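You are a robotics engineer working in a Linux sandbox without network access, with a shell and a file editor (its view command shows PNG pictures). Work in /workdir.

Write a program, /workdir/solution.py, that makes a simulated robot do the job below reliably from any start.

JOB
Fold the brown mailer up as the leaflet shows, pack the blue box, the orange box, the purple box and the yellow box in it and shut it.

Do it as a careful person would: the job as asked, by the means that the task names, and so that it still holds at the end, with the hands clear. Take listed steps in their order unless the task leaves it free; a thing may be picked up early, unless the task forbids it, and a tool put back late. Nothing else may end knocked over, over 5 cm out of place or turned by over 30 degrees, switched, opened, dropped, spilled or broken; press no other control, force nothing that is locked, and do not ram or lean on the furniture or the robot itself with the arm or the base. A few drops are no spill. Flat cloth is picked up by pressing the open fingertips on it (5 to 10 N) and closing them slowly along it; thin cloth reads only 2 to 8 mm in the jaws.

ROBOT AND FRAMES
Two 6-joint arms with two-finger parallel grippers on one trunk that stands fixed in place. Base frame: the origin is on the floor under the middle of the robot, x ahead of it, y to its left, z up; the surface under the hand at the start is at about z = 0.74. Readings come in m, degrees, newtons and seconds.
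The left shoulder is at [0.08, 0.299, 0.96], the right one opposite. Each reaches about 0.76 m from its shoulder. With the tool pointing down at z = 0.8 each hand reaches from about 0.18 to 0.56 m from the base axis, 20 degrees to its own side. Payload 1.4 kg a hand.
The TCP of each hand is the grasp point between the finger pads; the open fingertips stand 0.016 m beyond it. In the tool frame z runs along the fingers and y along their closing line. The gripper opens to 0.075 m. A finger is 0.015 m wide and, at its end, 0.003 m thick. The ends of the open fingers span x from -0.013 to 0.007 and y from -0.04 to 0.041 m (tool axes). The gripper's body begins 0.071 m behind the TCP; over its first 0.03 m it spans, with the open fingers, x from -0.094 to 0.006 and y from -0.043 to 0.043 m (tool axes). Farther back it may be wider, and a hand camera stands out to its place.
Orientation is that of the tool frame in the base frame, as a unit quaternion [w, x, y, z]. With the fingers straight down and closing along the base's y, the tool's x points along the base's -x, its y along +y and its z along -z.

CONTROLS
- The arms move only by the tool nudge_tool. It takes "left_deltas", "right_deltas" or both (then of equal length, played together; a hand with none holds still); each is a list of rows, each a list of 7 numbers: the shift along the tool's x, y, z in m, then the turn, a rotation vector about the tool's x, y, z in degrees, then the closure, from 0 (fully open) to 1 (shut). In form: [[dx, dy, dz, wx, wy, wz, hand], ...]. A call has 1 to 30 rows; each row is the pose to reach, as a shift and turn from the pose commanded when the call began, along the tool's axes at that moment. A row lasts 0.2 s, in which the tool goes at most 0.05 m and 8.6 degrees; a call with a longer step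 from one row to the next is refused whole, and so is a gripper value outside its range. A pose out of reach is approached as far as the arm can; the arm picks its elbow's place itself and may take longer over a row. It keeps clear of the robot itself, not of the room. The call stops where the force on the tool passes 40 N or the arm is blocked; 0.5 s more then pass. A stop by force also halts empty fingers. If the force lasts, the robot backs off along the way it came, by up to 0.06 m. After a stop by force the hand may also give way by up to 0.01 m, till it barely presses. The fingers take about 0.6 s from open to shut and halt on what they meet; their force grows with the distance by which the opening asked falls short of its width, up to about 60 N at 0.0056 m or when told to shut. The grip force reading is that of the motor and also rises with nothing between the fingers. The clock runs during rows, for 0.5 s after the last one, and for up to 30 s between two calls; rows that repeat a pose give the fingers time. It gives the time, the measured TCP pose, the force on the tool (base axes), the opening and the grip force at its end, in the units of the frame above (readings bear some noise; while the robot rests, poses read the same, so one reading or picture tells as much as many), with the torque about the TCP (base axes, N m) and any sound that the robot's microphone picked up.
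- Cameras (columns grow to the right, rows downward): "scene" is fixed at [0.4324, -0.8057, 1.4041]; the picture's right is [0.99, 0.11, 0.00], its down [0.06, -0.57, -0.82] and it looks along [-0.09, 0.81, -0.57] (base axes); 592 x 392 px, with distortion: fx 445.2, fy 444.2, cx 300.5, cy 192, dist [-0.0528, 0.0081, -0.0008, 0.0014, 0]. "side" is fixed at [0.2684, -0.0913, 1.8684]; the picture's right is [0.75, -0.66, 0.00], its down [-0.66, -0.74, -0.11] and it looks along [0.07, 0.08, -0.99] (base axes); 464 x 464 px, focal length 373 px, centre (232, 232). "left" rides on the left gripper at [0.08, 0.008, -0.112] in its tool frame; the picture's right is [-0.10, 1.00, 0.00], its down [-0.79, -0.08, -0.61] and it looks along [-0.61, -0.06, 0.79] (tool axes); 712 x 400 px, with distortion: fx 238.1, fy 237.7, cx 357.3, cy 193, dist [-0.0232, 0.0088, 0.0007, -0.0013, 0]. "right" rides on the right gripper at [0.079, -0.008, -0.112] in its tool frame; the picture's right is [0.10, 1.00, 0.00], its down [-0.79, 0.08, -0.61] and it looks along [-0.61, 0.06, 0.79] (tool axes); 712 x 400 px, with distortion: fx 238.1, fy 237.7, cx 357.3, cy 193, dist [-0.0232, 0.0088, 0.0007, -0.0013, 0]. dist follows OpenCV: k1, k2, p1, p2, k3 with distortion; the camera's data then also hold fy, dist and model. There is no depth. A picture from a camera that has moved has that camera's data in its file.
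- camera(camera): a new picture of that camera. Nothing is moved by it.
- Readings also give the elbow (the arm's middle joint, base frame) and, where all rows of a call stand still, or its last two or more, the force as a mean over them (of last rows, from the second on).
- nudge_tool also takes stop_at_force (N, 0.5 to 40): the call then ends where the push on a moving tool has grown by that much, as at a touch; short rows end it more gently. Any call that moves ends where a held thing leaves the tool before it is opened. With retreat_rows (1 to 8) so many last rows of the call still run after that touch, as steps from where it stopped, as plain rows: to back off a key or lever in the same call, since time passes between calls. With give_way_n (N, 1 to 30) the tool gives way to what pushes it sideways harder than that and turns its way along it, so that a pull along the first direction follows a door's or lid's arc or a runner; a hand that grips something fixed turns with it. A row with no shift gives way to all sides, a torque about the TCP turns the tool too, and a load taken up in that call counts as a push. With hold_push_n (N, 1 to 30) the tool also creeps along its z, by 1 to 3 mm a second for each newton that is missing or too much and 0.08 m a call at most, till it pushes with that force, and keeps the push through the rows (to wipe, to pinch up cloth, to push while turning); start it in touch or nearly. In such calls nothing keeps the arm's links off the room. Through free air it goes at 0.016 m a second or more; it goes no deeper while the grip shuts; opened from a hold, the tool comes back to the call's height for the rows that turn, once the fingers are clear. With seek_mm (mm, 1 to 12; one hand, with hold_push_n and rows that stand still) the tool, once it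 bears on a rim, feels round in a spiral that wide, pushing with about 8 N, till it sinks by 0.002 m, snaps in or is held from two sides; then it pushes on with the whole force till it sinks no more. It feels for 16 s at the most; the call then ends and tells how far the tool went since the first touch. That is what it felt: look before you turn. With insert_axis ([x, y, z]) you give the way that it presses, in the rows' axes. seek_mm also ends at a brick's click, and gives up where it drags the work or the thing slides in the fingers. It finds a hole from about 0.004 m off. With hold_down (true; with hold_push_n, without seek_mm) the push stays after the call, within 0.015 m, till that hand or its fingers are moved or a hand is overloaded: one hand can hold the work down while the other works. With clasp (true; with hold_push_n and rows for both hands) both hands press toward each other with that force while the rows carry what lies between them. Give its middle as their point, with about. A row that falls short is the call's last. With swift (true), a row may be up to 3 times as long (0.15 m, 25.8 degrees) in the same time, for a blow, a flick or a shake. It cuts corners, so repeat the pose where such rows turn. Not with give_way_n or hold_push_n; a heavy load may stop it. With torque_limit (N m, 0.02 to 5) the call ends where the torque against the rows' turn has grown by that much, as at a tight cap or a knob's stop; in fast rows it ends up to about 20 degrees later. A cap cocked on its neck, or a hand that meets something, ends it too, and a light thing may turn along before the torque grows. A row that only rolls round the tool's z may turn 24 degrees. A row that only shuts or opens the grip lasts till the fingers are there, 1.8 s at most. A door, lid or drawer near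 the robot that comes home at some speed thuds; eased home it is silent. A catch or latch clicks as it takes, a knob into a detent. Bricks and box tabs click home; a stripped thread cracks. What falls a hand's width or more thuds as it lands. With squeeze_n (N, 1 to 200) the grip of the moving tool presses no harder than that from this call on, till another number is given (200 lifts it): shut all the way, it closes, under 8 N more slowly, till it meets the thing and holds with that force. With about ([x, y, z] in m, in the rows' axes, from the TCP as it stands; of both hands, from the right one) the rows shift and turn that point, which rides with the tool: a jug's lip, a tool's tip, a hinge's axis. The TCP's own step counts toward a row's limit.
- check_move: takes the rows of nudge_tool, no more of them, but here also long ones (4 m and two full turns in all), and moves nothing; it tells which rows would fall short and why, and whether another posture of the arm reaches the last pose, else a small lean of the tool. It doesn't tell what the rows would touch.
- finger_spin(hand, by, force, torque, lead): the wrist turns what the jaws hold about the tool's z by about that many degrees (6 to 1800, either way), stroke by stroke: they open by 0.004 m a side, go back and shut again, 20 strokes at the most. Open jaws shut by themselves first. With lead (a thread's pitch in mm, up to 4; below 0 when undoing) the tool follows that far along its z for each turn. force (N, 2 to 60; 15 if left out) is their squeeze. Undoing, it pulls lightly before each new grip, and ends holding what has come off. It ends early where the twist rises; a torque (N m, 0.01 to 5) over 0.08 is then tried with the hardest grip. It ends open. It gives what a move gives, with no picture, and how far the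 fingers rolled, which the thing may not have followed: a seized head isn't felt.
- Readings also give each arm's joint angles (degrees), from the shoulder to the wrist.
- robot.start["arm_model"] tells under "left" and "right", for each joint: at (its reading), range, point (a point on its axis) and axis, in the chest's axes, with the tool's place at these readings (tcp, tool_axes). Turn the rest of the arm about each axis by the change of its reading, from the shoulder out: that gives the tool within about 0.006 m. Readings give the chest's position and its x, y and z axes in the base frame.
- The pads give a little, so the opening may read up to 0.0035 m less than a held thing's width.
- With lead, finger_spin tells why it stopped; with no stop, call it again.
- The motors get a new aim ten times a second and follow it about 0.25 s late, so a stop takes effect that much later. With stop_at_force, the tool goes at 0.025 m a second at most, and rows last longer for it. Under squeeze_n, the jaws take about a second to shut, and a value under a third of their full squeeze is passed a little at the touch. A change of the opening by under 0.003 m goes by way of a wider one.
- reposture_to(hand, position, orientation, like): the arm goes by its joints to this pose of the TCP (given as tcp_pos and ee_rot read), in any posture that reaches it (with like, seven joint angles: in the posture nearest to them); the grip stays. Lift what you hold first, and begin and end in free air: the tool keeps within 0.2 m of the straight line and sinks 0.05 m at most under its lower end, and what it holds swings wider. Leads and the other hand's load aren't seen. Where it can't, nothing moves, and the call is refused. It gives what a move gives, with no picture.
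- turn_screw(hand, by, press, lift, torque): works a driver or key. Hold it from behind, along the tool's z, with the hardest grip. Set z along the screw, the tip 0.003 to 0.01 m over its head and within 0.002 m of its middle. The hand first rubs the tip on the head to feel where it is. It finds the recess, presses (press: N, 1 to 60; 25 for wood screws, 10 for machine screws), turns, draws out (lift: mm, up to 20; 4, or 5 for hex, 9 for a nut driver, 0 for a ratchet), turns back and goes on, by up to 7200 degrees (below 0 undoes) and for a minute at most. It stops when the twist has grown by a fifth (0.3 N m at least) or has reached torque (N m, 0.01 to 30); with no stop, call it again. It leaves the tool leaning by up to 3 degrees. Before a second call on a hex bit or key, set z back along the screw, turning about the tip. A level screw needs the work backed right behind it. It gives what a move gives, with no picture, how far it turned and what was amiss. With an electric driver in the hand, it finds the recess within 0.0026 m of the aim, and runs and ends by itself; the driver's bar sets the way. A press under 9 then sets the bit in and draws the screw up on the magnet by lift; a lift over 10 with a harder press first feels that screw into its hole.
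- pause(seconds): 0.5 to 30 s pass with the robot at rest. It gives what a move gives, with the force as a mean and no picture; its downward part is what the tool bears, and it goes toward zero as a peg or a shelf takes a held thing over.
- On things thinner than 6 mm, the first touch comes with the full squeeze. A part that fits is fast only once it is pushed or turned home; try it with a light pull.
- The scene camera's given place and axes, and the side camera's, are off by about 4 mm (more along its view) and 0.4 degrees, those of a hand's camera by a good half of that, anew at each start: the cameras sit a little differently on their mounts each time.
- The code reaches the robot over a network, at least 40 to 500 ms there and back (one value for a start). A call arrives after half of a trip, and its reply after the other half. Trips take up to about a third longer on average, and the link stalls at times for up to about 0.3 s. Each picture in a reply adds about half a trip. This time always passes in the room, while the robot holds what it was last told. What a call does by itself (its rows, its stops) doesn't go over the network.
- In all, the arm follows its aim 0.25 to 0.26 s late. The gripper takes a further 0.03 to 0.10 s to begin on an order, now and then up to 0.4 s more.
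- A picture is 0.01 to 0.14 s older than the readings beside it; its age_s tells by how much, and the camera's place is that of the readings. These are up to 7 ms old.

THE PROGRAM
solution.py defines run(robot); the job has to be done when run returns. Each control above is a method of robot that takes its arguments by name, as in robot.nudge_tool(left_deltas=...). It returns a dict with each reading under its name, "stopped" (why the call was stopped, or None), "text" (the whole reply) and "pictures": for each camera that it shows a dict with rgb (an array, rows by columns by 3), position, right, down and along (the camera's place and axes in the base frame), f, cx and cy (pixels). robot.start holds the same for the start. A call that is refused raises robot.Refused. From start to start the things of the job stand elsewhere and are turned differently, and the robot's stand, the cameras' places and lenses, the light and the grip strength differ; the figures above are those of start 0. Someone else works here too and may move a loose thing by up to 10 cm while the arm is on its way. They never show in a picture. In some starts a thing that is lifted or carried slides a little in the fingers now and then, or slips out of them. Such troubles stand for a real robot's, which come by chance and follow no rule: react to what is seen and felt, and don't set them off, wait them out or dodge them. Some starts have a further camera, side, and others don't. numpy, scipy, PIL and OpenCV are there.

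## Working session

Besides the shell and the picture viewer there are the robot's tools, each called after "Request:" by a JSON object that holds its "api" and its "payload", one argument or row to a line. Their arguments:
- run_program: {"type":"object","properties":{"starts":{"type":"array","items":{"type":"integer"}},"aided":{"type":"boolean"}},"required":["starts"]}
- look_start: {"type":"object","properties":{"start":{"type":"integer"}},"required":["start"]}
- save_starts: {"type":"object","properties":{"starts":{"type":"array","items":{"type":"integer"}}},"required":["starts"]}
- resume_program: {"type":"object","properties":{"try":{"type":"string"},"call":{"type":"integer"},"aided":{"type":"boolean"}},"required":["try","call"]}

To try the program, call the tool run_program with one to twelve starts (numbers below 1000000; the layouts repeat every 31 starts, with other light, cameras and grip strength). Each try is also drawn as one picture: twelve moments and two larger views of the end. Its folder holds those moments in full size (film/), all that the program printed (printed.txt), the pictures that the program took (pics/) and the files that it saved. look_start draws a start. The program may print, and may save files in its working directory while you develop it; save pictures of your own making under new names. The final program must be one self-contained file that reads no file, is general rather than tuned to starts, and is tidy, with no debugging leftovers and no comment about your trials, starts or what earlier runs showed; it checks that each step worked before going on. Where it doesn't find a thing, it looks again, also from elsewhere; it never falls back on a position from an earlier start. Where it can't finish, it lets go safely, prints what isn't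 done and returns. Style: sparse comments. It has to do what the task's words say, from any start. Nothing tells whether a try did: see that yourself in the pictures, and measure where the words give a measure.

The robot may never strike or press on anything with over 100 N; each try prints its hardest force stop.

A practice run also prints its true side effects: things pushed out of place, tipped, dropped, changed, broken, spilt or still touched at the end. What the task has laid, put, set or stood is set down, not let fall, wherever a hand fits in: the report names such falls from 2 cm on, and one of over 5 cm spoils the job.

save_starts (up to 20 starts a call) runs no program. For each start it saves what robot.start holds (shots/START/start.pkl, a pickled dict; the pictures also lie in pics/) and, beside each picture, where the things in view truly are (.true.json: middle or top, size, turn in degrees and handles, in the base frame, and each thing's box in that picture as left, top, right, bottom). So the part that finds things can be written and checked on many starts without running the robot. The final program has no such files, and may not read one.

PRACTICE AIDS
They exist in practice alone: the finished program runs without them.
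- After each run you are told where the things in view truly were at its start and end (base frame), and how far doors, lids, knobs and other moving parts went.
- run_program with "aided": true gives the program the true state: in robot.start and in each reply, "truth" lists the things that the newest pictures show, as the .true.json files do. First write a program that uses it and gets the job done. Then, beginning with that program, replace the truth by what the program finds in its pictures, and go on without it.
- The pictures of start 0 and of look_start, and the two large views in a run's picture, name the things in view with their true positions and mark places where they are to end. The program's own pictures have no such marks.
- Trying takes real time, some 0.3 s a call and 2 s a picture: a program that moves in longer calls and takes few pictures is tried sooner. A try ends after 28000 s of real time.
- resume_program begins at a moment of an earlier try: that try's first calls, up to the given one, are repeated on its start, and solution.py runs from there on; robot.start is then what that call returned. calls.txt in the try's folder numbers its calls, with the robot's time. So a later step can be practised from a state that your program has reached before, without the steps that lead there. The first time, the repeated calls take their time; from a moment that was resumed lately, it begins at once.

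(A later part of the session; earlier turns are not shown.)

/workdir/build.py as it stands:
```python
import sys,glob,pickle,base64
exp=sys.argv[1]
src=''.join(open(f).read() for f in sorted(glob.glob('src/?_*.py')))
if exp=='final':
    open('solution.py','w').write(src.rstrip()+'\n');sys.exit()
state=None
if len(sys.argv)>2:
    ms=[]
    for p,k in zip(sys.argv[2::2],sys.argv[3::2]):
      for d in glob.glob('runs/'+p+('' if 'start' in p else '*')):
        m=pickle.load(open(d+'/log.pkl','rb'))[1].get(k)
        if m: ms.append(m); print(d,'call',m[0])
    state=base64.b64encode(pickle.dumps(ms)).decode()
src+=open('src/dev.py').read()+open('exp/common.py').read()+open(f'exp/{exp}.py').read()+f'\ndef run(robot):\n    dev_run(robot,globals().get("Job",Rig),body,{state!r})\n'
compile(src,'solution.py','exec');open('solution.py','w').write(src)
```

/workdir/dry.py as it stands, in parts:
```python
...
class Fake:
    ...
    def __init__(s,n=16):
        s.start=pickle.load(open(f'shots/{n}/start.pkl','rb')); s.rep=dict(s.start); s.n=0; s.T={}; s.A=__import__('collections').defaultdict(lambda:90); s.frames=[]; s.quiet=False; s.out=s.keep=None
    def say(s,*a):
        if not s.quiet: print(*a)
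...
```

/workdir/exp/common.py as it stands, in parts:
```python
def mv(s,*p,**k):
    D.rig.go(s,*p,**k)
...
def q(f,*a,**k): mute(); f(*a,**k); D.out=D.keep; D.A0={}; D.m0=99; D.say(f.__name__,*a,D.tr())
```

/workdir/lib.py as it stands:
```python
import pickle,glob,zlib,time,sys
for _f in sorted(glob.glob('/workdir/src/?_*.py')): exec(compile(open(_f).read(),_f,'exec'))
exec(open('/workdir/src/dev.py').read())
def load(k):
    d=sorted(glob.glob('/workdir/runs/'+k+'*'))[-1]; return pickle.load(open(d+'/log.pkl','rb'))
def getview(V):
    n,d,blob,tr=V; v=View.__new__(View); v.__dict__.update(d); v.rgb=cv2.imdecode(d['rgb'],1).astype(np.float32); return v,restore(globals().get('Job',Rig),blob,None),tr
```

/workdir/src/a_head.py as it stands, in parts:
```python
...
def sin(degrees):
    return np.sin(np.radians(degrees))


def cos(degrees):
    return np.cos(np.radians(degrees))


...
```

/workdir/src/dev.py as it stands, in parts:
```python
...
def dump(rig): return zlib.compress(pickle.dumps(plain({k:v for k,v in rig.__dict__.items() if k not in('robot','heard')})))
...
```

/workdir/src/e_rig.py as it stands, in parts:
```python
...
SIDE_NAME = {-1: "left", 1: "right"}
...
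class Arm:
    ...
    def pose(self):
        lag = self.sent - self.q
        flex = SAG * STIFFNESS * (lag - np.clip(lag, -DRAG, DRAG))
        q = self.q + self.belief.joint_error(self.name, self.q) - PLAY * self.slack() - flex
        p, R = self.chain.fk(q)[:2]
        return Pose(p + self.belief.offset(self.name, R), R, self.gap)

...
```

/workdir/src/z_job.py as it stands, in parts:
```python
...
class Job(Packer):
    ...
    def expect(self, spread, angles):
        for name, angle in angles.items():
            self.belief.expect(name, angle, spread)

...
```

```bash
cd /workdir && grep -n "click" runs/06*/dev.txt runs/06*/full.txt runs/05*/dev.txt runs/04*/dev.txt runs/03*/dev.txt 2>/dev/null | cut -c1-220 | head -30
```

```text
runs/065_start16/dev.txt:11:227 L(-99 -2 60.0)e(-1 -2 0)F(0 0 24)g0  heard: click, click
runs/068_start16/dev.txt:6:246 R(96 -4 14.5)e(-4 -8 -9)F(-4 0 7)g10 ri98 rt82 heard: click, click
```

```bash
cd /workdir && for r in 064 065 066 067 068; do echo "## $r"; grep -v "pic#" runs/${r}_start16/dev.txt | cut -c1-150 | head -22; done; grep -n "^24[0-9] " runs/068_start16/full.txt | cut -c1-150
```

```text
## 064
206 L(-97 -1 23.9)e(3 -5 0)F(2 -2 2)g8 M(0 0 1 y-1) B91 BL92 F91 lbe90 lfe90 li110 lo90 lt70 rbe83 rfe91
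     [90.0, 69.8, 110.3, 89.6, 89.6]
207 L(-96 1 22.2)e(-2 -3 0)F(5 0 1)g26 
     [89.9, 69.4, 109.0, 89.5, 89.5]
208 L(-96 2 18.2)e(-2 -2 0)F(5 0 6)g26 
     [89.9, 69.4, 109.0, 89.5, 89.5]
209 L(-97 2 12.4)e(-3 -2 -2)F(6 -1 6)g26 
     [89.9, 69.4, 109.1, 89.5, 89.5]
210 L(-96 3 10.5)e(-2 -1 -2)F(6 -2 7)g26 
     [89.9, 69.4, 109.2, 89.5, 89.5]
211 L(-96 2 7.3)e(-2 -2 -3)F(3 0 10)g26 
     [89.9, 69.3, 109.4, 89.5, 89.5]
212 L(-96 1 7.6)e(-2 -3 -6)F(6 3 -4)g26 
     [89.9, 69.3, 109.5, 89.5, 89.5]
213 L(-99 -1 7.6)e(1 -5 -4)F(-3 -1 1)g8 
     [90.0, 71.2, 109.0, 89.6, 89.6]
214 L(-98 -1 9.2)e(2 -5 -3)F(2 1 8)g8 li108 lt72
     [90.3, 71.6, 108.5, 89.8, 89.8]
215 L(-98 -2 8.0)e(2 -6 -4)F(-8 -2 9)g8 
     [90.3, 71.6, 108.6, 89.8, 89.8]
216 L(-98 -2 8.4)e(2 -6 -4)F(-10 0 10)g8 
     [90.4, 71.5, 108.7, 89.8, 89.8]
## 065
220 R(38 -13 82.1)e(-2 -3 -3)F(0 -1 -1)g60 M(0 0 1 y0) B91 BL91 F91 lo90 lt73 rbe83 rfe91
     [89.8, 73.2, None, None, None]
222 L(-97 -1 67.8)e(1 -1 0)F(0 1 1)g0 M(2 1 1 y-1) lbe90 lfe90 li106
223 L(-97 0 59.6)e(1 0 2)F(0 1 3)g0 
224 L(-97 -1 59.8)e(1 -1 0)F(0 -1 4)g0 li103 lt76
     [89.7, 75.7, 103.3, 89.5, 89.5]
225 L(-97 0 60.4)e(1 0 0)F(0 2 10)g0 
     [89.7, 76.2, 102.9, 89.5, 89.5]
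226 L(-97 0 61.4)e(1 0 1)F(-1 1 16)g0 li99 lt80
     [89.6, 80.3, 98.8, 89.5, 89.5]
227 L(-99 -2 60.0)e(-1 -2 0)F(0 0 24)g0  heard: click, click
     [89.6, 80.4, 98.8, 89.5, 89.5]
228 L(-259 -26 148.4)e(1 -1 -2)F(0 -1 -2)g50 ri9
     [None, 80.4, None, None, None]
229 R(-109 -15 76.0)e(1 0 1)F(4 -3 1)g75 
     [89.6, 80.4, 98.8, 89.5, 89.5]
== mark end 230 real 24
## 066
231 R(185 -27 111.0)e(0 -2 1)F(0 0 -1)g50 M(0 0 1 y1) B91 BL91 F91 lt80 rbe83 rfe91 ri9 rt55
M(0 -1 1 y0) B91 BL91 F91 lbe90 lfe90 li99 lo90 lt80 rbe86 rfe91 ro46 rt37
== mark outer 240 real 39
241 R(169 4 73.7)e(-1 0 -1)F(0 0 3)g45 
242 R(78 10 54.8)e(-2 6 39)F(3 -16 30)g27 rbe90 ri9 ro90 rt90
243 R(79 18 54.1)e(-1 14 44)F(4 -15 29)g27 
244 R(104 30 65.1)e(4 26 55)F(0 -1 3)g0 ri0 ro87 stops so far: 1, the hardest at 40 N stopped in row 2 (right hand): the force on the tool passed its 
EXC Failed('stopped in row 2 (right hand): the force on the tool passed its limit at 40 N (the readings are from after the stop); the commanded pose i
== mark end 244 real 51
## 067
241 R(170 3 74.3)e(0 -1 -1)F(-1 0 3)g50 M(0 0 1 y0) B90 F91 lbe90 lfe90 li99 lo90 lt80 ro46 rt37
242 R(70 -3 37.0)e(4 -7 -8)F(-1 2 3)g50 rbe89 rfe90 ri39 ro87 rt89
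243 R(80 1 12.5)e(0 -3 3)F(3 -3 3)g27 ri61 ro89 rt98
244 R(98 2 12.3)e(-2 -2 2)F(-1 -1 2)g9 ri111 rt69
245 R(84 3 83.4)e(-1 -1 -2)F(0 0 -2)g30 BL89 ri58 rt52
246 R(97 1 69.2)e(-1 1 1)F(1 -1 1)g0 rbe86 ro51
247 R(98 -2 57.4)e(0 -2 -3)F(-1 1 8)g0 ri64 ro48 rt57
248 R(100 -4 57.0)e(2 -4 -3)F(-1 1 24)g0 
249 R(99 -2 83.5)e(1 -2 -1)F(-1 1 -2)g0 ri58 rt52
250 R(186 -30 105.4)e(1 -5 -5)F(-1 3 -2)g50 
== mark rolled 253 real 35
== mark end 253 real 35
## 068
241 R(170 3 74.3)e(0 -1 -1)F(-1 0 3)g50 M(0 0 1 y0) B90 BL89 F91 lfe90 li99 lo90 lt80 ro46 rt37
242 R(70 -1 37.9)e(4 -5 -7)F(-2 1 3)g50 rbe89 rfe90 ri41 ro86 rt87
243 R(80 -2 23.5)e(-2 -6 -5)F(2 0 0)g28 ri55 ro89 rt98
244 R(99 -1 25.2)e(-1 -5 -3)F(-2 1 -1)g8 ri111 rt69
245 R(98 -1 25.2)e(-2 -5 -3)F(-2 1 -1)g9 
246 R(96 -4 14.5)e(-4 -8 -9)F(-4 0 7)g10 ri98 rt82 heard: click, click
     [89.6, 82.2, 98.2] 5.6
247 R(97 -6 7.1)e(-3 -10 -11)F(-4 1 8)g10 
     [89.6, 82.6, 97.8] 5.3
248 R(97 -6 5.8)e(-3 -10 -6)F(-3 1 13)g10 
     [89.6, 82.7, 97.7] 4.9
249 R(96 -6 5.3)e(-4 -10 -9)F(-2 1 -3)g10 
250 R(84 4 84.9)e(-1 0 0)F(-1 1 -3)g30 
251 R(96 1 69.9)e(-2 1 2)F(0 1 3)g0 
252 R(97 -1 59.4)e(-1 -1 -1)F(-1 0 8)g0 
253 R(98 -4 57.0)e(0 -4 -3)F(-1 1 24)g0 
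254 R(99 -1 84.7)e(1 -1 0)F(0 0 -2)g0 
255 R(185 -26 108.9)e(0 -1 -1)F(-1 -1 0)g50 
== mark rolled 258 real 72
== mark end 258 real 72
```

```bash
cd /workdir && cat > exp/r1.py <<'E'
def body(r):
    s=-1
    if not D.T and not D.n>100:
        for n in('front','back',('front ear',1),('back ear',1),('front ear',-1),('back ear',-1)): r.belief.expect(n,90,1)
        for k in(-1,1): r.belief.expect(('top',k),55,1)
    q(r.pin_base,-s,40); q(r.raise_outer,s)
    def at(u, w, gap, tilt, inward=0, down=0):
        return r.at(s, u, 6, w, -90, np.interp(tilt,[25,49],[34,26]), tilt, gap, 1, push=(-inward, 0, -down))
    mv(s,at(205,85,51,49),at(200,42,51,49))
    for p in [(173,40,51,49),(143,45,51,49,1),(119,41,51,49,2),(104,42,52,32,2.5,1),(104,28,44,20,2,3),(104,25,26,0,1,1),(108,22,22,-10),(109,22,19,-10),(110,22,16,-10),(110,22,13,-10),(110,20,13,-10,0,8),(110,18,13,-10,0,14)]:
        mv(s,at(*p),step=8)
        if not isinstance(D.A,__import__('collections').defaultdict): D.say('    ',[D.A.get('lr'[s>0]+k) for k in 'oti'],D.log[-1][3][SIDE_NAME[s]+'_finger_force'],'tilt %.0f'%np.degrees(np.arcsin(r.arm[s].pose().R[2,1])))
        D.marks[str(D.n)]=(D.n,dump(r)) if hasattr(D,'log') else 0
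E
sed -i 's/s.out=s.keep=None/s.out=s.keep=None; s.marks={}/' dry.py; grep -n "def q\|^q=" dry.py; python3 dry.py r1 .402 0 -90 && python3 build.py r1 088 fold_ears
```

```text
1 pin:22 Rh:T 11 Ra:T 14
2 pin:23 Ra:T 13
3 pin:24 Ra:T 13
pin_base 1 40 
raise_outer -1 
16 body:11 arms 24
17 body:11 arms 26
18 body:11 arms 29
19 body:11 arms 30
20 body:11 arms 31
21 calls
runs/088_start20 call 312
```

```bash
cd /workdir && sed -i 's/q(r.pin_base,-s,40)/q(r.pin_base,-s,52)/' exp/r1.py && python3 dry.py r1 .402 0 -90 && python3 build.py r1 088 fold_ears
```

```text
1 pin:22 Rh:T 12 Ra:T 13
2 pin:23 Ra:T 11
3 pin:24 Ra:T 11
pin_base 1 52 
raise_outer -1 
21 calls
runs/088_start20 call 312
```

Request:
{"api": "resume_program", "payload": {
  "try": "088_start20",
  "call": 312,
  "aided": true
}}

```text
start 20: the program ran to its end; ended at 808 s after 22 calls; force stops 0; side effects: sm box is still touched; sm box left side is still touched; sm box left inner is still touched; picture: runs/090_start20/film.png
truly, at the start (base frame, m): brown mailer middle [0.435, -0.082, 0.741], turned -96.0 degrees; blue box middle [0.356, 0.226, 0.757], turned -74.0 degrees; brown mailer inside top [0.439, -0.082, 0.743], turned -96.0 degrees; orange box middle [0.506, 0.41, 0.754], turned -15.0 degrees; purple box middle [0.708, -0.268, 0.754], turned 119.0 degrees; yellow box middle [0.629, -0.376, 0.751], turned 93.0 degrees; brown mailer left front ear middle [0.366, 0.051, 0.741], turned to -0.0 degrees (shut 90.0, open 0.0); brown mailer front wall middle [0.352, -0.073, 0.741], turned to 0.0 degrees (shut 90.0, open 0.0); brown mailer left outer wall middle [0.449, 0.048, 0.741], turned to -0.0 degrees (shut 90.0, open 0.0); brown mailer left wall top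 middle [0.453, 0.079, 0.741], turned to 0.0 degrees (shut 90.0, open 0.0); brown mailer left inner wall middle [0.456, 0.109, 0.741], turned to 0.0 degrees (shut 90.0, open 0.0); brown mailer right inner wall middle [0.414, -0.273, 0.741], turned to 0.0 degrees (shut 90.0, open 0.0); brown mailer left back ear middle [0.531, 0.033, 0.741], turned to 0.0 degrees (shut 90.0, open 0.0); brown mailer right wall top middle [0.417, -0.243, 0.741], turned to 0.0 degrees (shut 90.0, open 0.0); brown mailer right front ear middle [0.339, -0.197, 0.741], turned to -0.0 degrees (shut 90.0, open 0.0); brown mailer back wall middle [0.519, -0.091, 0.741], turned to -0.0 degrees (shut 90.0, open 0.0)
truly, at the end (base frame, m): brown mailer middle [0.408, -0.005, 0.741], turned -92.0 degrees; blue box middle [0.493, 0.441, 0.757], turned 0.0 degrees; brown mailer inside top [0.412, -0.005, 0.743], turned -92.0 degrees; orange box middle [0.377, 0.446, 0.754], turned 1.0 degrees; purple box middle [0.497, -0.47, 0.754], turned 30.0 degrees; yellow box middle [0.366, -0.459, 0.751], turned -1.0 degrees; brown mailer left inner wall middle [0.411, 0.091, 0.772], turned to 109.3 degrees (shut 90.0, open 0.0); brown mailer left outer wall middle [0.412, 0.098, 0.769], turned to 90.5 degrees (shut 90.0, open 0.0); brown mailer left wall top middle [0.411, 0.095, 0.798], turned to 68.7 degrees (shut 90.0, open 0.0); brown mailer left front ear middle [0.38, 0.096, 0.767], turned to 91.1 degrees (shut 90.0, open 0.0); brown mailer left back ear middle [0.443, 0.094, 0.767], turned to 91.1 degrees (shut 90.0, open 0.0); brown mailer right front ear middle [0.374, -0.105, 0.767], turned to 87.3 degrees (shut 90.0, open 0.0); brown mailer right back ear middle [0.437, -0.107, 0.767], turned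 to 86.8 degrees (shut 90.0, open 0.0); brown mailer front wall middle [0.353, -0.003, 0.769], turned to 91.3 degrees (shut 90.0, open 0.0); brown mailer right outer wall middle [0.404, -0.136, 0.742], turned to 0.4 degrees (shut 90.0, open 0.0); brown mailer back wall middle [0.465, -0.006, 0.769], turned to 90.5 degrees (shut 90.0, open 0.0)
truly, parts that move: brown mailer left front ear turns from 90 (shut) to 0 (open) degrees: -0 at the start, -0 to 94.9 on the way, 91.1 at the end; brown mailer front wall turns from 90 (shut) to 0 (open) degrees: 0 at the start, 0 to 92.4 on the way, 91.3 at the end; brown mailer left outer wall turns from 90 (shut) to 0 (open) degrees: -0 at the start, -0 to 90.6 on the way, 90.5 at the end; brown mailer left wall top turns from 90 (shut) to 0 (open) degrees: 0 at the start, 0 to 99.2 on the way, 68.7 at the end; brown mailer left inner wall turns from 90 (shut) to 0 (open) degrees: 0 at the start, -1.3 to 109.3 on the way, 109.3 at the end; brown mailer right inner wall turns from 90 (shut) to 0 (open) degrees: 0 at the start, 0 to 6.6 on the way, 6.6 at the end; brown mailer left back ear turns from 90 (shut) to 0 (open) degrees: 0 at the start, 0 to 94.7 on the way, 91.1 at the end; brown mailer right wall top turns from 90 (shut) to 0 (open) degrees: 0 at the start, 0 to 57.7 on the way, 57.7 at the end
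```

```bash
cd /workdir && ./lg 0 | cut -c1-150
```

```text
pin_base 1 52 M(6 9 1 y-1) B91 BL92 F92 li8 rbe87 rfe87 ri7 rt58
raise_outer -1 M(6 8 1 y0) B91 BL91 F92 lfe88 li5 lo43 lt44 rbe87 rfe87
322 L(-202 6 43.7)e(-2 0 2)F(0 0 3)g51 lbe87
323 L(-173 6 40.1)e(0 0 0)F(-1 0 2)g51 lt54
     [44.1, 53.8, 6.2] 0.1 tilt -49
324 L(-142 5 45.0)e(1 -1 0)F(-1 3 -3)g51 li7 lo62 lt61
     [62.2, 60.6, 7.4] 0.0 tilt -49
325 L(-116 4 43.0)e(3 -2 2)F(-3 -2 2)g51 lbe89 lo77 lt62
     [76.7, 62.2, 7.9] 0.6 tilt -50
326 L(-105 4 39.9)e(-1 -2 -2)F(-5 0 0)g52 lfe90 li15 lo90 lt68
     [90.2, 68.3, 15.2] 0.6 tilt -32
327 L(-104 5 29.2)e(0 -1 1)F(-4 -1 5)g42 li25 lt94
     [90.4, 94.4, 25.0] 0.7 tilt -20
328 L(-103 4 25.9)e(1 -2 1)F(-3 -1 2)g25 li56 lt99
     [90.4, 99.2, 55.5] 2.1 tilt -0
329 L(-103 6 27.4)e(5 0 5)F(-6 -2 7)g25 M(7 10 2 y-1) li59
     [90.5, 98.8, 58.7] 22.6 tilt 6
330 L(-103 8 27.0)e(6 2 5)F(-1 0 4)g21 lbe95 lfe95 li83 lt82
     [90.6, 81.5, 82.9] 16.3 tilt 6
331 L(-103 9 27.4)e(7 3 5)F(-1 -1 4)g18 li97 lt73
     [90.6, 72.7, 97.4] 14.6 tilt 6
332 L(-103 9 27.5)e(7 3 5)F(-1 0 2)g14 lbe92 lfe92 li108 lt69
     [90.5, 68.6, 107.5] 10.0 tilt 7
333 L(-101 9 27.4)e(9 3 7)F(-1 -2 12)g14 
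     [90.5, 68.7, 108.4] 7.5 tilt 7
334 L(-100 8 21.0)e(10 2 3)F(0 0 17)g14 li109
     [90.5, 68.7, 109.2] 10.3 tilt 7
== mark end 334 real 64
```

```bash
cd /workdir && cat >> exp/common.py <<'E'
def rep(r,s):
    if hasattr(D,'log'):
        a=[D.A.get('lr'[s>0]+k,0) for k in 'oti']; c=np.cumsum(a)
        D.say('    ',a,'tip %.1f %.1f'%(103.2+cos(c)@[55,6.9,56.3],1.5+sin(c)@[55,6.9,56.3]),D.log[-1][3][SIDE_NAME[s]+'_finger_force'],'gap %.1f tilt %.0f'%(r.arm[s].gap,s*np.degrees(np.arcsin(r.arm[s].pose().R[2,1]))))
        D.marks[str(D.n)]=(D.n,dump(r))
E
cat > exp/r2.py <<'E'
def body(r):
    s=-1
    def at(u, w, gap, tilt, inward=0, down=0):
        return r.at(s, u, 6, w, -90, np.interp(tilt,[25,49],[34,26]), tilt, gap, 1, push=(-inward, 0, -down))
    mv(s,at(101,24,0,-4),step=8,wait=8,squeeze_n=10); rep(r,s)
    mv(s,at(101,22,0,-4,0,8),step=2,wait=2); rep(r,s)
    mv(s,at(101,20,0,-4,0,14),step=2,wait=2); rep(r,s)
    mv(s,at(101,18,0,-4,0,18),step=2,wait=2); rep(r,s)
    mv(s,at(101,18,0,-12,0,18),step=2,wait=2); rep(r,s)
    mv(s,at(101,18,0,-4,0,18),step=2,wait=2); rep(r,s)
E
python3 build.py r2 090 332
```

```text
runs/090_start20 call 332
```

Request:
{"api": "resume_program", "payload": {
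  "try": "090_start20",
  "call": 332,
  "aided": true
}}

```text
start 20: the program ran to its end; ended at 817 s after 6 calls; force stops 0; side effects: sm box is still touched; sm box left side is still touched; sm box left inner is still touched; picture: runs/091_start20/film.png
truly, at the start (base frame, m): brown mailer middle [0.435, -0.082, 0.741], turned -96.0 degrees; blue box middle [0.356, 0.226, 0.757], turned -74.0 degrees; brown mailer inside top [0.439, -0.082, 0.743], turned -96.0 degrees; orange box middle [0.506, 0.41, 0.754], turned -15.0 degrees; purple box middle [0.708, -0.268, 0.754], turned 119.0 degrees; yellow box middle [0.629, -0.376, 0.751], turned 93.0 degrees; brown mailer left front ear middle [0.366, 0.051, 0.741], turned to -0.0 degrees (shut 90.0, open 0.0); brown mailer front wall middle [0.352, -0.073, 0.741], turned to 0.0 degrees (shut 90.0, open 0.0); brown mailer left outer wall middle [0.449, 0.048, 0.741], turned to -0.0 degrees (shut 90.0, open 0.0); brown mailer left wall top middle [0.453, 0.079, 0.741], turned to 0.0 degrees (shut 90.0, open 0.0); brown mailer left inner wall middle [0.456, 0.109, 0.741], turned to 0.0 degrees (shut 90.0, open 0.0); brown mailer right inner wall middle [0.414, -0.273, 0.741], turned to 0.0 degrees (shut 90.0, open 0.0); brown mailer left back ear middle [0.531, 0.033, 0.741], turned to 0.0 degrees (shut 90.0, open 0.0); brown mailer right wall top middle [0.417, -0.243, 0.741], turned to 0.0 degrees (shut 90.0, open 0.0); brown mailer right front ear middle [0.339, -0.197, 0.741], turned to -0.0 degrees (shut 90.0, open 0.0); brown mailer back wall middle [0.519, -0.091, 0.741], turned to -0.0 degrees (shut 90.0, open 0.0)
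truly, at the end (base frame, m): brown mailer middle [0.408, -0.005, 0.741], turned -92.0 degrees; blue box middle [0.493, 0.441, 0.757], turned 0.0 degrees; brown mailer inside top [0.412, -0.005, 0.743], turned -92.0 degrees; orange box middle [0.377, 0.446, 0.754], turned 1.0 degrees; purple box middle [0.497, -0.47, 0.754], turned 30.0 degrees; yellow box middle [0.366, -0.459, 0.751], turned -1.0 degrees; brown mailer left outer wall middle [0.411, 0.098, 0.769], turned to 90.4 degrees (shut 90.0, open 0.0); brown mailer left inner wall middle [0.411, 0.092, 0.77], turned to 98.5 degrees (shut 90.0, open 0.0); brown mailer left front ear middle [0.38, 0.096, 0.767], turned to 90.0 degrees (shut 90.0, open 0.0); brown mailer left wall top middle [0.411, 0.095, 0.797], turned to 82.0 degrees (shut 90.0, open 0.0); brown mailer left back ear middle [0.443, 0.094, 0.767], turned to 90.0 degrees (shut 90.0, open 0.0); brown mailer right front ear middle [0.374, -0.105, 0.767], turned to 87.3 degrees (shut 90.0, open 0.0); brown mailer right back ear middle [0.437, -0.107, 0.767], turned to 86.8 degrees (shut 90.0, open 0.0); brown mailer front wall middle [0.353, -0.003, 0.769], turned to 91.3 degrees (shut 90.0, open 0.0); brown mailer right outer wall middle [0.404, -0.136, 0.742], turned to 0.4 degrees (shut 90.0, open 0.0); brown mailer back wall middle [0.465, -0.006, 0.769], turned to 90.5 degrees (shut 90.0, open 0.0)
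truly, parts that move: brown mailer left front ear turns from 90 (shut) to 0 (open) degrees: -0 at the start, -0 to 94.9 on the way, 90 at the end; brown mailer front wall turns from 90 (shut) to 0 (open) degrees: 0 at the start, 0 to 92.4 on the way, 91.3 at the end; brown mailer left outer wall turns from 90 (shut) to 0 (open) degrees: -0 at the start, -0 to 90.6 on the way, 90.4 at the end; brown mailer left wall top turns from 90 (shut) to 0 (open) degrees: 0 at the start, 0 to 99.2 on the way, 82 at the end; brown mailer left inner wall turns from 90 (shut) to 0 (open) degrees: 0 at the start, -1.3 to 110.2 on the way, 98.5 at the end; brown mailer right inner wall turns from 90 (shut) to 0 (open) degrees: 0 at the start, 0 to 6.6 on the way, 6.6 at the end; brown mailer left back ear turns from 90 (shut) to 0 (open) degrees: 0 at the start, 0 to 94.7 on the way, 90 at the end; brown mailer right wall top turns from 90 (shut) to 0 (open) degrees: 0 at the start, 0 to 57.7 on the way, 57.7 at the end
```

```bash
cd /workdir && ./lg 0 | cut -c1-150
```

```text
333 L(-102 9 27.0)e(-1 3 3)F(0 1 0)g10 M(8 10 1 y-2) B90 F91 lbe90 lfe90 li110 lo90 lt70 rbe87 rfe87
     [90.4, 69.8, 110.2] tip 96.7 2.5 9.8 gap 9.5 tilt -3
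334 L(-100 10 26.4)e(1 4 4)F(1 1 11)g10 li108 lt72
     [90.4, 72.5, 107.6] tip 96.7 2.2 9.6 gap 9.5 tilt -2
335 L(-100 10 24.1)e(1 4 4)F(1 -1 16)g10 li101 lt80 heard: click, click
     [90.4, 79.8, 100.6] tip 96.8 1.4 10.0 gap 9.7 tilt -2
336 L(-99 9 18.7)e(2 3 1)F(1 0 16)g10 
     [90.4, 79.8, 100.6] tip 96.8 1.4 10.8 gap 9.7 tilt -2
337 L(-102 8 17.4)e(-1 2 -1)F(-4 0 18)g14 
     [90.5, 79.9, 100.5] tip 96.8 1.4 13.6 gap 14.3 tilt -9
338 L(-100 1 6.1)e(1 -5 -12)F(3 4 8)g10 li98 lt82
     [90.4, 82.0, 98.5] tip 96.9 1.1 6.1 gap 9.7 tilt -2
== mark end 338 real 28
```

```bash
cd /workdir && ./all 30 170 089; grep -n "stop" runs/089_start20/full.txt | cut -c1-260
```

```text
### runs/089_start20
321 raise_outer -1 M(4 6 0) B91 F92 lbe87 lfe88 li6 lo43 lt43 rbe87 rfe87 rt58
341 roll_side -1 False M(5 7 -1) li74 lo54 lt23 |348#3 0.67 lt+61 li-62 rt-7
371 roll_side -1 True M(3 -1 3) lbe126 li109 lo58 lt11 ro12 |378#7 0.54 lt+69 li-72 ro-12 rt-7
381 let_go a pose was out of reach |389#11 0.50 lo+25 lt+62 li+30 rt-6 rw-20
390 let_go a pose was out of reach
EXC Failed('a pose was out of reach') [('body', 1828), ('roll_sides', 1621), ('insist', 1565), ('g', 1760), ('observe', 1545), ('both', 842), ('move', 806), ('plan', 801)
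08:11:39
```

```bash
cd /workdir && ./fl 089 336 392 200
```

```text
336 L(-94 1 31.0)e(6 -3 -2)F(0 0 -1)g9 li121 lt58
337 L(-93 -1 25.2)e(7 -5 1)F(3 -3 19)g9 li118 lt61
338 L(-94 -1 25.5)e(6 -5 0)F(0 0 0)g9 
339 L(-89 2 28.9)e(5 -2 -4)F(2 1 -1)g14 lt52
340 L(-78 5 30.3)e(7 1 2)F(0 -1 2)g30 li105 lo88 lt48
341 L(-81 0 81.1)e(4 -4 -4)F(1 1 -1)g30 BL88 lbe86 li74 lo54 lt23
342 R(41 -4 84.9)e(1 -1 -1)F(1 0 -1)g30 li72 lo52
343 L(-159 -10 164.6)e(1 0 0)F(0 -2 -1)g75 R(160 -10 164.8)e(0 0 0)F(0 -4 -1)g75 ri6
346 L(-182 -26 108.4)e(3 -1 -2)F(-1 -1 0)g50 R(185 -25 109.4)e(0 0 -1)F(1 2 1)g50 
349 R(41 -3 13.7)e(1 0 0)F(0 -1 2)g30 
350 R(41 -3 8.8)e(1 0 3)F(-1 3 6)g30 
351 R(41 -3 9.5)e(1 0 4)F(-1 0 16)g30 
352 L(-109 6 79.4)e(-1 2 -1)F(1 0 2)g70 
353 L(-78 1 41.9)e(-12 -3 -3)F(-2 -4 11)g51 lbe91 li109 lo57 lt11
354 L(-64 1 36.7)e(18 -3 6)F(-10 -6 8)g51 B92 BL92 lbe151 li112 lo74 lt3
355 L(-64 1 36.0)e(36 -3 3)F(0 2 0)g51 
356 L(-65 1 35.8)e(35 -3 3)F(1 0 0)g52 li107 lt8
357 L(-68 4 22.2)e(32 0 -2)F(4 0 11)g52 B90 lbe140 li101 lo70 lt16
358 L(-69 6 21.4)e(31 2 0)F(1 4 -2)g52 
359 L(-68 10 29.1)e(26 6 -4)F(0 3 -6)g52 M(5 8 4 y1) tilt2 lbe131 ro2
360 L(-69 9 28.4)e(31 5 -5)F(1 2 -5)g51 li107 lt11
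361 L(-69 9 29.0)e(31 5 -4)F(1 4 -6)g51 
362 L(-74 -2 18.0)e(26 -6 -6)F(3 -2 13)g52 M(3 5 1 y2) lbe128 li102 lo67 lt17
363 L(-73 2 18.9)e(27 -2 1)F(1 0 5)g52 lbe130
364 L(-71 5 26.2)e(23 1 -7)F(2 4 -7)g52 M(3 5 4 y2) tilt2 B92 lbe132 li104 lo69 lt15
365 L(-71 5 25.9)e(29 1 -7)F(1 3 -5)g51 li108 lt11
366 L(-72 5 25.7)e(28 1 -7)F(0 3 -6)g51 
367 L(-74 -5 16.9)e(26 -9 -7)F(4 -3 16)g52 M(2 2 1 y3) li104 lt15
368 L(-75 -4 17.2)e(25 -8 0)F(-1 -1 6)g52 
369 L(-71 1 22.9)e(23 -3 -10)F(0 3 -6)g51 M(2 2 3 y3) tilt1 li106 lo70 lt13
370 L(-72 1 20.3)e(13 -3 0)F(-1 1 1)g51 lbe135 li108 lt10
371 L(-70 1 61.7)e(15 -3 -23)F(5 6 -13)g51 M(4 2 23 y3) tilt12 B90 lbe126 lo58 ro12
372 R(38 -5 83.9)e(-2 -2 -2)F(-1 0 -2)g30 M(-1 6 37 y3) tilt15 
373 L(-160 -9 164.0)e(0 1 -1)F(0 -3 -1)g73 R(161 -11 164.3)e(1 -1 -1)F(0 -3 -1)g75 M(-85 -63 1 y-26) B82 BL81 lbe90 li72 lo50 lt20
376 L(-184 -25 107.9)e(1 0 -2)F(0 0 1)g50 R(187 -27 108.4)e(2 -2 -2)F(1 -1 1)g50 
379 R(22 -10 65.6)e(-18 -7 52)F(7 -6 17)g29 M(-131 41 5 y-43) tilt4 L4 ro1 rw25
380 R(39 -6 8.8)e(-1 -3 3)F(1 -1 1)g29 M(-138 45 2 y-46) L-2 rw20 right hand out of reach, approached as far as the arm can: row 4 (row 4: the arm would meet the robot's body; short by 0.006 m and 1.0
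381 L(-180 -40 123.2)e(2 -2 -5)F(0 3 0)g62 R(179 62 92.8)e(4 1 -7)F(-3 0 0)g42 
382 L(-158 -12 161.8)e(2 -2 -3)F(3 -5 -2)g74 R(162 -7 157.6)e(2 3 -7)F(1 -1 -2)g72 
387 L(-186 -24 110.8)e(-1 1 1)F(-1 0 1)g50 R(185 -25 109.7)e(0 0 0)F(3 0 -1)g50 
390 L(-53 -261 130.1)e(1 0 -1)F(1 1 0)g62 R(269 191 129.8)e(0 0 0)F(0 0 -2)g62 M(-9 10 1 y0) 
```

```bash
cd /workdir && sed -n 1,427p src/d_vision.py
```

```text
# ---------------------------------------------------------------- seeing

HANDS = ("left", "right")
CAMERAS = HANDS + ("scene", "side")


class View:
    """A picture and where its camera really stood."""

    def __init__(self, name, picture, q=None, slack=None):
        self.name, self.q, self.slack = name, q, slack
        self.rgb = np.asarray(picture["rgb"], np.float32)
        self.told_at = vec(picture["position"])
        axes = vec([picture[k] for k in ("right", "down", "along")]).T
        self.told_R = Rotation.from_matrix(axes).as_matrix()
        self.at, self.R = self.told_at, self.told_R
        self.focal = vec(picture["f"], picture.get("fy", picture["f"]))
        self.centre = vec(picture["cx"], picture["cy"]) - 0.5
        self.dist = vec(picture.get("dist", np.zeros(5)))

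    def project(self, points):
        c = (points - self.at) @ self.R
        x, y = np.moveaxis(c[..., :2] / np.maximum(c[..., 2:], 0.01), -1, 0)
        k1, k2, p1, p2, k3 = self.dist
        r = np.minimum(x * x + y * y, 4)
        gain = 1 + r * (k1 + r * (k2 + r * k3))
        return np.stack([x * gain + 2 * p1 * x * y + p2 * (r + 2 * x * x),
                         y * gain + 2 * p2 * x * y + p1 * (r + 2 * y * y)], -1) * self.focal + self.centre

    def shows(self, points, margin=4):
        px = self.project(points)
        size = vec(self.rgb.shape[1::-1])
        return ((points - self.at) @ self.R[:, 2] > 0.02) & ((px > margin) & (px < size - 1 - margin)).all(-1)

    def colours(self, px):
        px = np.clip(px, -9, 2000).astype(np.float32)
        return cv2.remap(self.rgb, px[..., 0], px[..., 1], cv2.INTER_LINEAR)

    def rays(self, px):
        flat = cv2.undistortPoints(((px - self.centre) / self.focal).reshape(-1, 1, 2), np.eye(3), self.dist)[:, 0]
        return unit(np.c_[flat, np.ones(len(flat))]) @ self.R.T

    def at_height(self, px, z):
        ray = self.rays(px)[0]
        return self.at + ray * (z - self.at[2]) / min(ray[2], -1e-3)

    def hsv(self):
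        return np.moveaxis(cv2.cvtColor(cv2.GaussianBlur(self.rgb, (0, 0), 0.7) / 255, cv2.COLOR_RGB2HSV), -1, 0)

    def silhouette(self, shape, panels=range(len(NAMES))):
        mask = np.zeros(self.rgb.shape[:2], np.uint8)
        for i in panels:
            cv2.fillPoly(mask, [np.round(self.project(shape.corners(i))).astype(np.int32)], 1)
        return mask


def warmth(rgb):
    """Above zero on card, well below on the green table, about zero on grey."""
    r, g, b = np.moveaxis(rgb, -1, 0)
    return (r - 0.6 * g - 0.4 * b) / (r + g + 20)


class Belief:
    """Gaussian estimate of the mailer's pose and creases and of the errors of arms and cameras."""

    def __init__(self, chains):
        self.chains, self.part = chains, {}
        sigma = []
        blocks = [("pose", [0.02, 0.02, 0.1]), ("angles", [1e-4] * len(NAMES))]
        for name in CAMERAS:
            blocks.append(((name, "bloom"), [0.5]))
            if name in HANDS:
                blocks += [((name, "zero"), np.radians([0.8, 0.8, 0.8, 2, 2, 3])),
                           ((name, "jitter"), np.radians([0.12, 0.08, 0.08, 0.15, 0.15, 0.15])),
                           ((name, "sag"), 0.5 * SAG + 1e-7),
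                           ((name, "base"), [0.002] * 3), ((name, "tool"), [0.0015] * 3),
                           ((name, "mount"), [0.0025, 0.0015, 0.003] + [0.004] * 3)]
            else:
                blocks.append(((name, "mount"), [0.005] * 3 + [0.007] * 3))
        for key, values in blocks:
            self.part[key] = np.arange(len(sigma), len(sigma) + len(values))
            sigma += list(values)
        self.prior = vec(sigma)
        self.x, self.P = np.zeros(len(sigma)), np.diag(self.prior ** 2)

    def __getitem__(self, key):
        return self.x[self.part[key]]

    def reset(self, index, value, sigma):
        self.x[index] = value
        self.P[index, :] = 0
        self.P[:, index] = 0
        self.P[index, index] = np.square(sigma)

    def expect(self, name, degrees, spread):
        self.reset(self.part["angles"][INDEX[name]], np.radians(degrees), np.radians(spread))

    def loosen(self, mm, degrees):
        index = self.part["pose"]
        self.P[index, index] += np.square([mm * MM, mm * MM, np.radians(degrees)])

    def angle(self, name):
        return np.degrees(self["angles"][INDEX[name]])

    def spread(self, name):
        i = self.part["angles"][INDEX[name]]
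        return np.degrees(np.sqrt(self.P[i, i]))

    def shape(self):
        return Shape(self["pose"], self["angles"])

    def joint_error(self, hand, q):
        return self[hand, "zero"] + (SAG + self[hand, "sag"]) * self.chains[hand].load(q)

    def offset(self, hand, R):
        return self[hand, "base"] + R @ self[hand, "tool"]

    def correct(self, residual, sigma):
        """Kalman update that draws a function of the estimate toward zero."""
        x, error, J = self.x, residual(), []
        for step in np.eye(len(x)) * 1e-6:
            self.x = x + step
            J.append((residual() - error) / 1e-6)
        J = vec(J).T
        S = J @ self.P @ J.T + np.diag(np.square(sigma))
        gain = self.P @ J.T @ np.linalg.inv(S) * (error @ np.linalg.solve(S, error) < 25)
        self.x, self.P = x - gain @ error, self.P - gain @ S @ gain.T

    def see_fingers(self, views, gaps):
        """Calibrates a hand's camera by where its pictures show the open fingertips."""
        view = views[0]
        chain = self.chains[view.name]

        def tips(gap):
            self.seat(view)
            p, R = chain.fk(self.true_joints(view))[:2]
            return view.project(vec([(7, k * (gap / 2 + 1.6), 0) for k in (-1, 1)]) * MM @ R.T + p
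                                + self.offset(view.name, R)) + [0, 2.2]
        seen = tips(OPEN) + np.median([find_tips(v, tips(gap)) - tips(gap) for v, gap in zip(views, gaps)], 0)
        self.correct(lambda: (tips(OPEN) - seen).ravel(), [0.35, 1.2] * 2)

    def true_joints(self, view):
        return view.q + self.joint_error(view.name, view.q) - PLAY * view.slack + self[view.name, "jitter"]

    def seat(self, view):
        """Puts the view's camera in its estimated place; gives the twists that each unknown adds."""
        mount = self[view.name, "mount"]
        spin, slide = np.zeros((2, len(self.x), 3))
        R = np.eye(3)
        if view.name in HANDS:
            chain = self.chains[view.name]
            p0, R0 = chain.fk(view.q)[:2]
            p, R, axes, points = chain.fk(self.true_joints(view))
            view.at = p + self.offset(view.name, R) + R @ (R0.T @ (view.told_at - p0) + mount[:3])
            slide[self.part[view.name, "base"]], slide[self.part[view.name, "tool"]] = np.eye(3), R.T
            view.R = R @ expm(mount[3:]) @ R0.T @ view.told_R
            for key, gain in (((view.name, "jitter"), 1), ((view.name, "zero"), 1),
                              ((view.name, "sag"), chain.load(view.q)[:, None])):
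                spin[self.part[key]], slide[self.part[key]] = gain * axes, gain * cross(points, axes)
        else:
            view.at, view.R = view.told_at + mount[:3], expm(mount[3:]) @ view.told_R
        index = self.part[view.name, "mount"]
        slide[index[:3]], spin[index[3:]], slide[index[3:]] = R.T, R.T, cross(view.at, R.T)
        return spin, slide

    def contours(self, view, shape):
        """Points of the panels' edges that stand against the background."""
        owner = EDGE_OWNER
        points, outward = shape.place(owner, EDGE_POINT), shape.direct(owner, EDGE_OUT)
        normal = shape.R[owner][:, :, 2]
        across = unit(cross(cross(normal, outward), points - view.at))
        across *= np.sign((across * outward).sum(1))[:, None]
        reach = np.linalg.norm(points - view.at, axis=1)
        seen = shape.cast(view.at, unit(points - view.at)).min(0) > reach - 0.004
        points = points + normal * (CARD / 2 * MM * np.sign((normal * across).sum(1)))[:, None]
        beside = points + across * (0.001 + 3 * reach / view.focal[0])[:, None]
        free = np.isinf(shape.cast(view.at, unit(beside - view.at)).min(0))
        keep = seen & free & view.shows(points)
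        return owner[keep], points[keep], across[keep]

    def linearise(self, view):
        spin, slide = self.seat(view)
        shape = self.shape()
        owner, points, across = self.contours(view, shape)
        px = view.project(points)
        flow = np.stack([view.project(points + 1e-4 * axis) - px for axis in (X, Y, Z)], -1) / 1e-4
        along = unit(np.einsum("nij,nj->ni", flow, cross(across, points - view.at)))
        normal = along[:, ::-1] * [1, -1]
        gradient = np.einsum("ni,nij->nj", normal, flow)
        flip = np.sign((gradient * across).sum(1))[:, None]
        normal, gradient = normal * flip, gradient * flip
        moment = cross(points, gradient)
        J = -(moment @ spin.T + gradient @ slide.T)
        J[:, self.part["pose"]] = np.c_[gradient[:, :2], cross(points - shape.t[0], gradient)[:, 2]]
        every = np.arange(len(NAMES))
        axes, pivots = shape.direct(every, AXIS), shape.place(every, PIVOT)
        J[:, self.part["angles"]] = (moment @ axes.T + gradient @ cross(pivots, axes).T) * CARRIED[owner]
        J[:, self.part[view.name, "bloom"]] = 1
        return px + normal * self[view.name, "bloom"], normal, J

    def measure(self, view, root, shrink):
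        px, normal, J = self.linearise(view)
        K = J @ root
        window = np.clip(3 * shrink * np.linalg.norm(K, axis=1), 2.5, 40)
        return (K, window, *find_edges(view, px, normal, window)) if len(px) else None

    def absorb(self, views):
        """Fits the estimate to pictures of one moment; gives the share of the visible outline that agrees."""
        for hand in HANDS:
            self.reset(self.part[hand, "jitter"], 0, self.prior[self.part[hand, "jitter"]])
        x0, root = self.x.copy(), np.linalg.cholesky(self.P)
        z = np.zeros(len(x0))
        for shrink in (1, 0.7, 0.45, 0.25, 0.12, 0.05, 0, 0):
            parts = [part for part in (self.measure(view, root, shrink) for view in views) if part]
            if not parts:
                self.x = x0
                return 0
            K, window, offset, found, visible = map(np.concatenate, zip(*parts))
            target, scale = offset + K @ z, 0.25 * window
            for _ in range(4):
                weight = found / (1 + ((target - K @ z) / scale) ** 2) / (1 + scale) ** 2
                H = np.eye(len(z)) + K.T @ (K * weight[:, None])
                z = np.linalg.solve(H, K.T @ (weight * target))
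            self.x = x0 + root @ z
        self.P = root @ np.linalg.solve(H, root.T)
        self.P = (self.P + self.P.T) / 2
        for view in views:
            self.seat(view)
        return (found & visible & (abs(target - K @ z) < 1.2)).sum() / (visible.sum() + 20)


def find_edges(view, px, normal, window):
    """Offsets along the normals to where card gives way to the table."""
    half = np.ceil(window.max()) + 4
    s = np.arange(-half, half + 0.1, 0.5)
    w = warmth(view.colours(px[:, None] + normal[:, None] * s[:, None]))
    inside, outside, s = w[:, :-12], w[:, 12:], s[6:-6]
    drop = (w[:, 4:-8] - w[:, 8:-4]) * (inside > 0.03) * (outside < -0.04) * (inside - outside > 0.12)
    score = drop * np.exp(-0.7 * (s / window[:, None]) ** 2) * (abs(s) <= window[:, None])
    best, rows = score.argmax(1), np.arange(len(px))
    near = w[rows[:, None], best[:, None] + np.arange(13)]
    share = np.clip((near - near[:, -1:]) / (near[:, :1] - near[:, -1:] + 1e-9), 0, 1)
    visible = (abs(inside[:, len(s) // 2]) > 0.04) & (abs(outside[:, len(s) // 2]) > 0.04)
    return s[best] + 0.5 * share.sum(1) - 3.25, score.max(1) > 0.03, visible


class Silhouette:
    """Rays that met card or table, for finding a pose or a crease's angle without a good guess."""

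    def __init__(self, views, belief):
        self.belief, self.views, self.bundles = belief, views, []
        for view in views:
            step = 5 if view.name in HANDS else 3
            px = np.stack(np.meshgrid(*[np.arange(2, size, step) for size in view.rgb.shape[1::-1]]), -1)
            w, rays = warmth(view.colours(px)).ravel(), view.rays(px)
            ground = view.at + rays * (TABLE - view.at[2]) / np.minimum(rays[:, 2:], -0.01)
            vote = 1.0 * ((w > 0.05) & (ground[:, 0] > 0.2)) - (w < -0.04)
            near = np.linalg.norm(cross(belief.shape().t[0] - view.at, rays), axis=1) < 0.3
            self.bundles.append((view.at, rays[near & (vote != 0)], vote[near & (vote != 0)]))

    def score(self, pose, angles, bundles=None, panels=slice(None)):
        shape = Shape(pose, angles)
        return sum(np.isfinite(shape.cast(at, rays, panels)).any(0) @ vote for at, rays, vote in bundles or self.bundles)

    def relocate(self):
        pose, angles = self.belief["pose"], self.belief["angles"]
        sparse = [(at, rays[::5], vote[::5]) for at, rays, vote in self.bundles]
        for size in (1, -0.4):
            simplex = np.r_[[pose], pose + size * np.diag([0.05, 0.05, 0.3])]
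            pose = minimize(lambda x: -self.score(x, angles, sparse), pose, method="Nelder-Mead",
                            options=dict(initial_simplex=simplex, maxfev=80)).x
        self.belief.reset(self.belief.part["pose"], pose, [0.008, 0.008, 0.06])

    def seesaw(self):
        """With its back wall half up, the blank may rest on its floor or on its lid."""
        pose, angles = self.belief["pose"], self.belief["angles"]
        tilt = max(0, angles[INDEX["back"]], key=lambda tilt: self.score(pose, np.r_[tilt, angles[1:]]))
        self.belief.expect("base", np.degrees(tilt), 3 if tilt else 0.01)

    def gauge(self, name, unknown=()):
        """Takes the angle that fits the pictures best; among equals, the one nearest to the expected."""
        i, pose, angles, shape = INDEX[name], self.belief["pose"], self.belief["angles"], self.belief.shape()
        moving, free = CARRIED[:, i] & [other not in unknown for other in NAMES], []
        for at, rays, vote in self.bundles:
            keep = np.isinf(shape.cast(at, rays, ~CARRIED[:, i])).all(0)
            free.append((at, rays[keep], vote[keep]))
        expected = self.belief.angle(name)

        def merit(degrees):
            angles[i] = np.radians(degrees)
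            edges = sum(contrast(view, Shape(pose, angles), moving) for view in self.views)
            return self.score(pose, angles, free, moving) + 8 * edges - 0.4 * abs(degrees - expected)
        self.belief.expect(name, max(np.arange(expected % 3 - 60, 125, 3), key=merit), 3)


def contrast(view, shape, panels):
    """How clearly the picture shows the cut edges of these panels, also against other card."""
    chosen = panels[EDGE_OWNER] & EDGE_CUT
    points = shape.place(EDGE_OWNER[chosen], EDGE_POINT[chosen])
    along = shape.direct(EDGE_OWNER[chosen], cross(EDGE_OUT[chosen], Z))
    reach = np.linalg.norm(points - view.at, axis=1)
    seen = view.shows(points) & (shape.cast(view.at, unit(points - view.at)).min(0) > reach - 0.004)
    px = view.project(points)
    normal = unit(view.project(points + MM * along) - px)[:, ::-1] * [1, -1]
    rgb = view.colours(px[:, None] + normal[:, None] * np.arange(-2.5, 3)[:, None])
    w = warmth(rgb)
    step = np.minimum(np.ptp(np.log(rgb[..., 0] + 10), axis=1), 0.4) * (w.max(1) > 0.05)
    return (step - 0.15) @ (seen & (abs(w[:, [0, -1]]) > 0.04).all(1))


def find_tips(view, guesses):
    """The topmost dark points near the guessed pixels."""
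    tips, steps = [], np.arange(-14, 14.1, 0.25)
    for guess in guesses:
        px = np.stack(np.meshgrid(steps, steps), -1) + guess
        light = view.colours(px).max(-1)
        dark = light <= (np.percentile(light, 4) + np.median(light)) / 2
        _, labels, stats, _ = cv2.connectedComponentsWithStats(np.uint8(dark))
        finger = px[labels == 1 + stats[1:, 4].argmax()]
        top = finger[:, 1].min()
        tips.append((finger[finger[:, 1] < top + 3, 0].mean(), top))
    return vec(tips)


def locate_blank(views):
    """Rough pose of the flat blank, by matching its outline to the table seen from above."""
    cell = 0.006
    x, y = np.meshgrid(np.arange(-0.15, 1.0, cell), np.arange(-0.7, 0.7, cell))
    ground = np.stack([x, y, np.full_like(x, TABLE)], -1)
    evidence = np.zeros(x.shape, np.float32)
    for view in views:
        w = warmth(view.colours(view.project(ground))) * view.shows(ground)
        evidence += (w > 0.04) * 1.0 - (w < -0.04)
    best = (-np.inf, None)
    for yaw in range(0, 360, 4):
        blank = np.zeros((105, 105), np.uint8)
        for outline in OUTLINE:
            corners = outline @ turn(Z, yaw)[:2, :2].T * MM / cell + 52
            cv2.fillPoly(blank, [np.round(corners * 8).astype(np.int32)], 1, shift=3)
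        ring = cv2.dilate(blank, np.ones((9, 9))) - blank
        template = (blank / blank.sum() - ring / ring.sum()).astype(np.float32)
        _, score, _, (i, j) = cv2.minMaxLoc(cv2.matchTemplate(evidence, template, cv2.TM_CCORR))
        if score > best[0]:
            best = (score, vec(x[j + 52, i + 52], y[j + 52, i + 52], np.radians(wrap(yaw))))
    return best[1], best[0] / len(views)


def find_leaflet(views):
    """Points on the table that the white leaflet hides from the robot."""
    x, y = np.meshgrid(np.arange(0.52, 0.85, 0.004), np.arange(-0.4, 0.4, 0.004))
    ground = np.stack([x, y, np.full_like(x, TABLE)], -1)
    votes = np.zeros(x.shape)
    for view in views:
        rgb = view.colours(view.project(ground))
        dim, bright = rgb.min(-1), rgb.max(-1)
        votes += view.shows(ground) * (1.0 * (dim > np.maximum(0.8 * bright, 125)) - (dim < 0.75 * bright - 5))
    return ground[cv2.morphologyEx(np.uint8(votes > 1), cv2.MORPH_OPEN, np.ones((3, 3))) > 0]


# name: size in mm, range of hue, least saturation
BOXES = {"orange": ((62, 28, 28), (10, 43), 0.33), "purple": ((62, 28, 28), (245, 325), 0.17),
         "blue": ((96, 35, 35), (197, 240), 0.33), "yellow": ((58, 22, 22), (43, 68), 0.45)}
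CUBE = vec([(i, j, k) for i in (-1, 1) for j in (-1, 1) for k in (-1, 1)]) / 2


class Paint:
    """Where a picture shows one box's colour and where it shows the table."""

    def __init__(self, view, name, ignored=None):
        size, (low, high), least = BOXES[name]
        hue, saturation, value = view.hsv()
        self.view, self.corners = view, CUBE * size * MM
        self.mask = (low < hue) & (hue < high) & (saturation > least) & (saturation * value > 0.09)
        if ignored is not None:
            self.mask &= cv2.dilate(view.silhouette(ignored), np.ones((5, 5))) == 0
        table = (110 < hue) & (hue < 186) & (saturation > 0.2)
        self.sums = [np.pad(np.cumsum(mask, 1), ((1, 1), (1, 0))).astype(float) for mask in (self.mask, table)]

    def areas(self, centre, R, margin=0.0):
        """Pixels of colour, of table and of anything inside the outline of a box that lies so."""
        corners = (self.corners + margin * np.sign(self.corners)) @ R.T + centre
        hull = cv2.convexHull(self.view.project(corners).astype(np.float32))[:, 0]
        sides = np.roll(hull, -1, 0) - hull
        px = hull[:, None] + sides[:, None] * np.arange(0.025, 1, 0.05)[:, None]
        counts = [map_coordinates(sums, [px[..., 1] + 1, px[..., 0] + 0.5], order=1, mode="nearest").mean(1)
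                  @ sides[:, 1] for sums in self.sums]
        return vec(*counts, cv2.contourArea(hull))

    def blobs(self, z):
        _, _, stats, middles = cv2.connectedComponentsWithStats(
            cv2.morphologyEx(np.uint8(self.mask), cv2.MORPH_CLOSE, np.ones((5, 5))))
        return [self.view.at_height(middle, z) for middle, area in zip(middles[1:], stats[1:, 4]) if area > 25]


def fit_box(paints, lie, start, steps):
    """The parameters of lie(), which gives a centre and axes, that cover most colour and least table."""
    def loss(x):
        return sum(paint.areas(*lie(x)) @ (-1, 1, 0.1) for paint in paints)
    return minimize(loss, start, method="Nelder-Mead",
                    options=dict(initial_simplex=np.r_[[start], start + np.diag(steps)], maxfev=140)).x


def find_box(name, views, mailer):
    """A box's x, y and yaw on the table, or None."""
    paints = [Paint(view, name, mailer if name in ("orange", "yellow") else None) for view in views]
    z = TABLE + BOXES[name][0][2] / 2 * MM

    def lie(x):
        return vec(x[0], x[1], z), turn(Z, x[2])

    def merit(x):
        merits = []
        for paint in paints:
            if paint.view.shows(lie(x)[0]):
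                inner = paint.areas(*lie(x))
                ring = paint.areas(*lie(x), 0.012) - inner
                inner, ring = inner / inner[2], ring / ring[2]
                merits.append((inner[0] - inner[1] - 2 * ring[0]) * min(1, 1.6 * ring[1]))
        return sum(merits)

    spots = [vec(p[0], p[1], 0) for paint in paints for p in paint.blobs(z) if 0.1 < p[0] < 0.85 and abs(p[1]) < 0.7]
    starts = [max((spot + yaw * Z for yaw in range(0, 180, 30)), key=merit) for spot in spots]
    fits = [fit_box(paints, lie, start, (0.008, 0.008, 15)) for start in sorted(starts, key=merit)[-4:]]
    best = max(fits, key=merit, default=None)
    return best if fits and merit(best) > 0.3 else None
```

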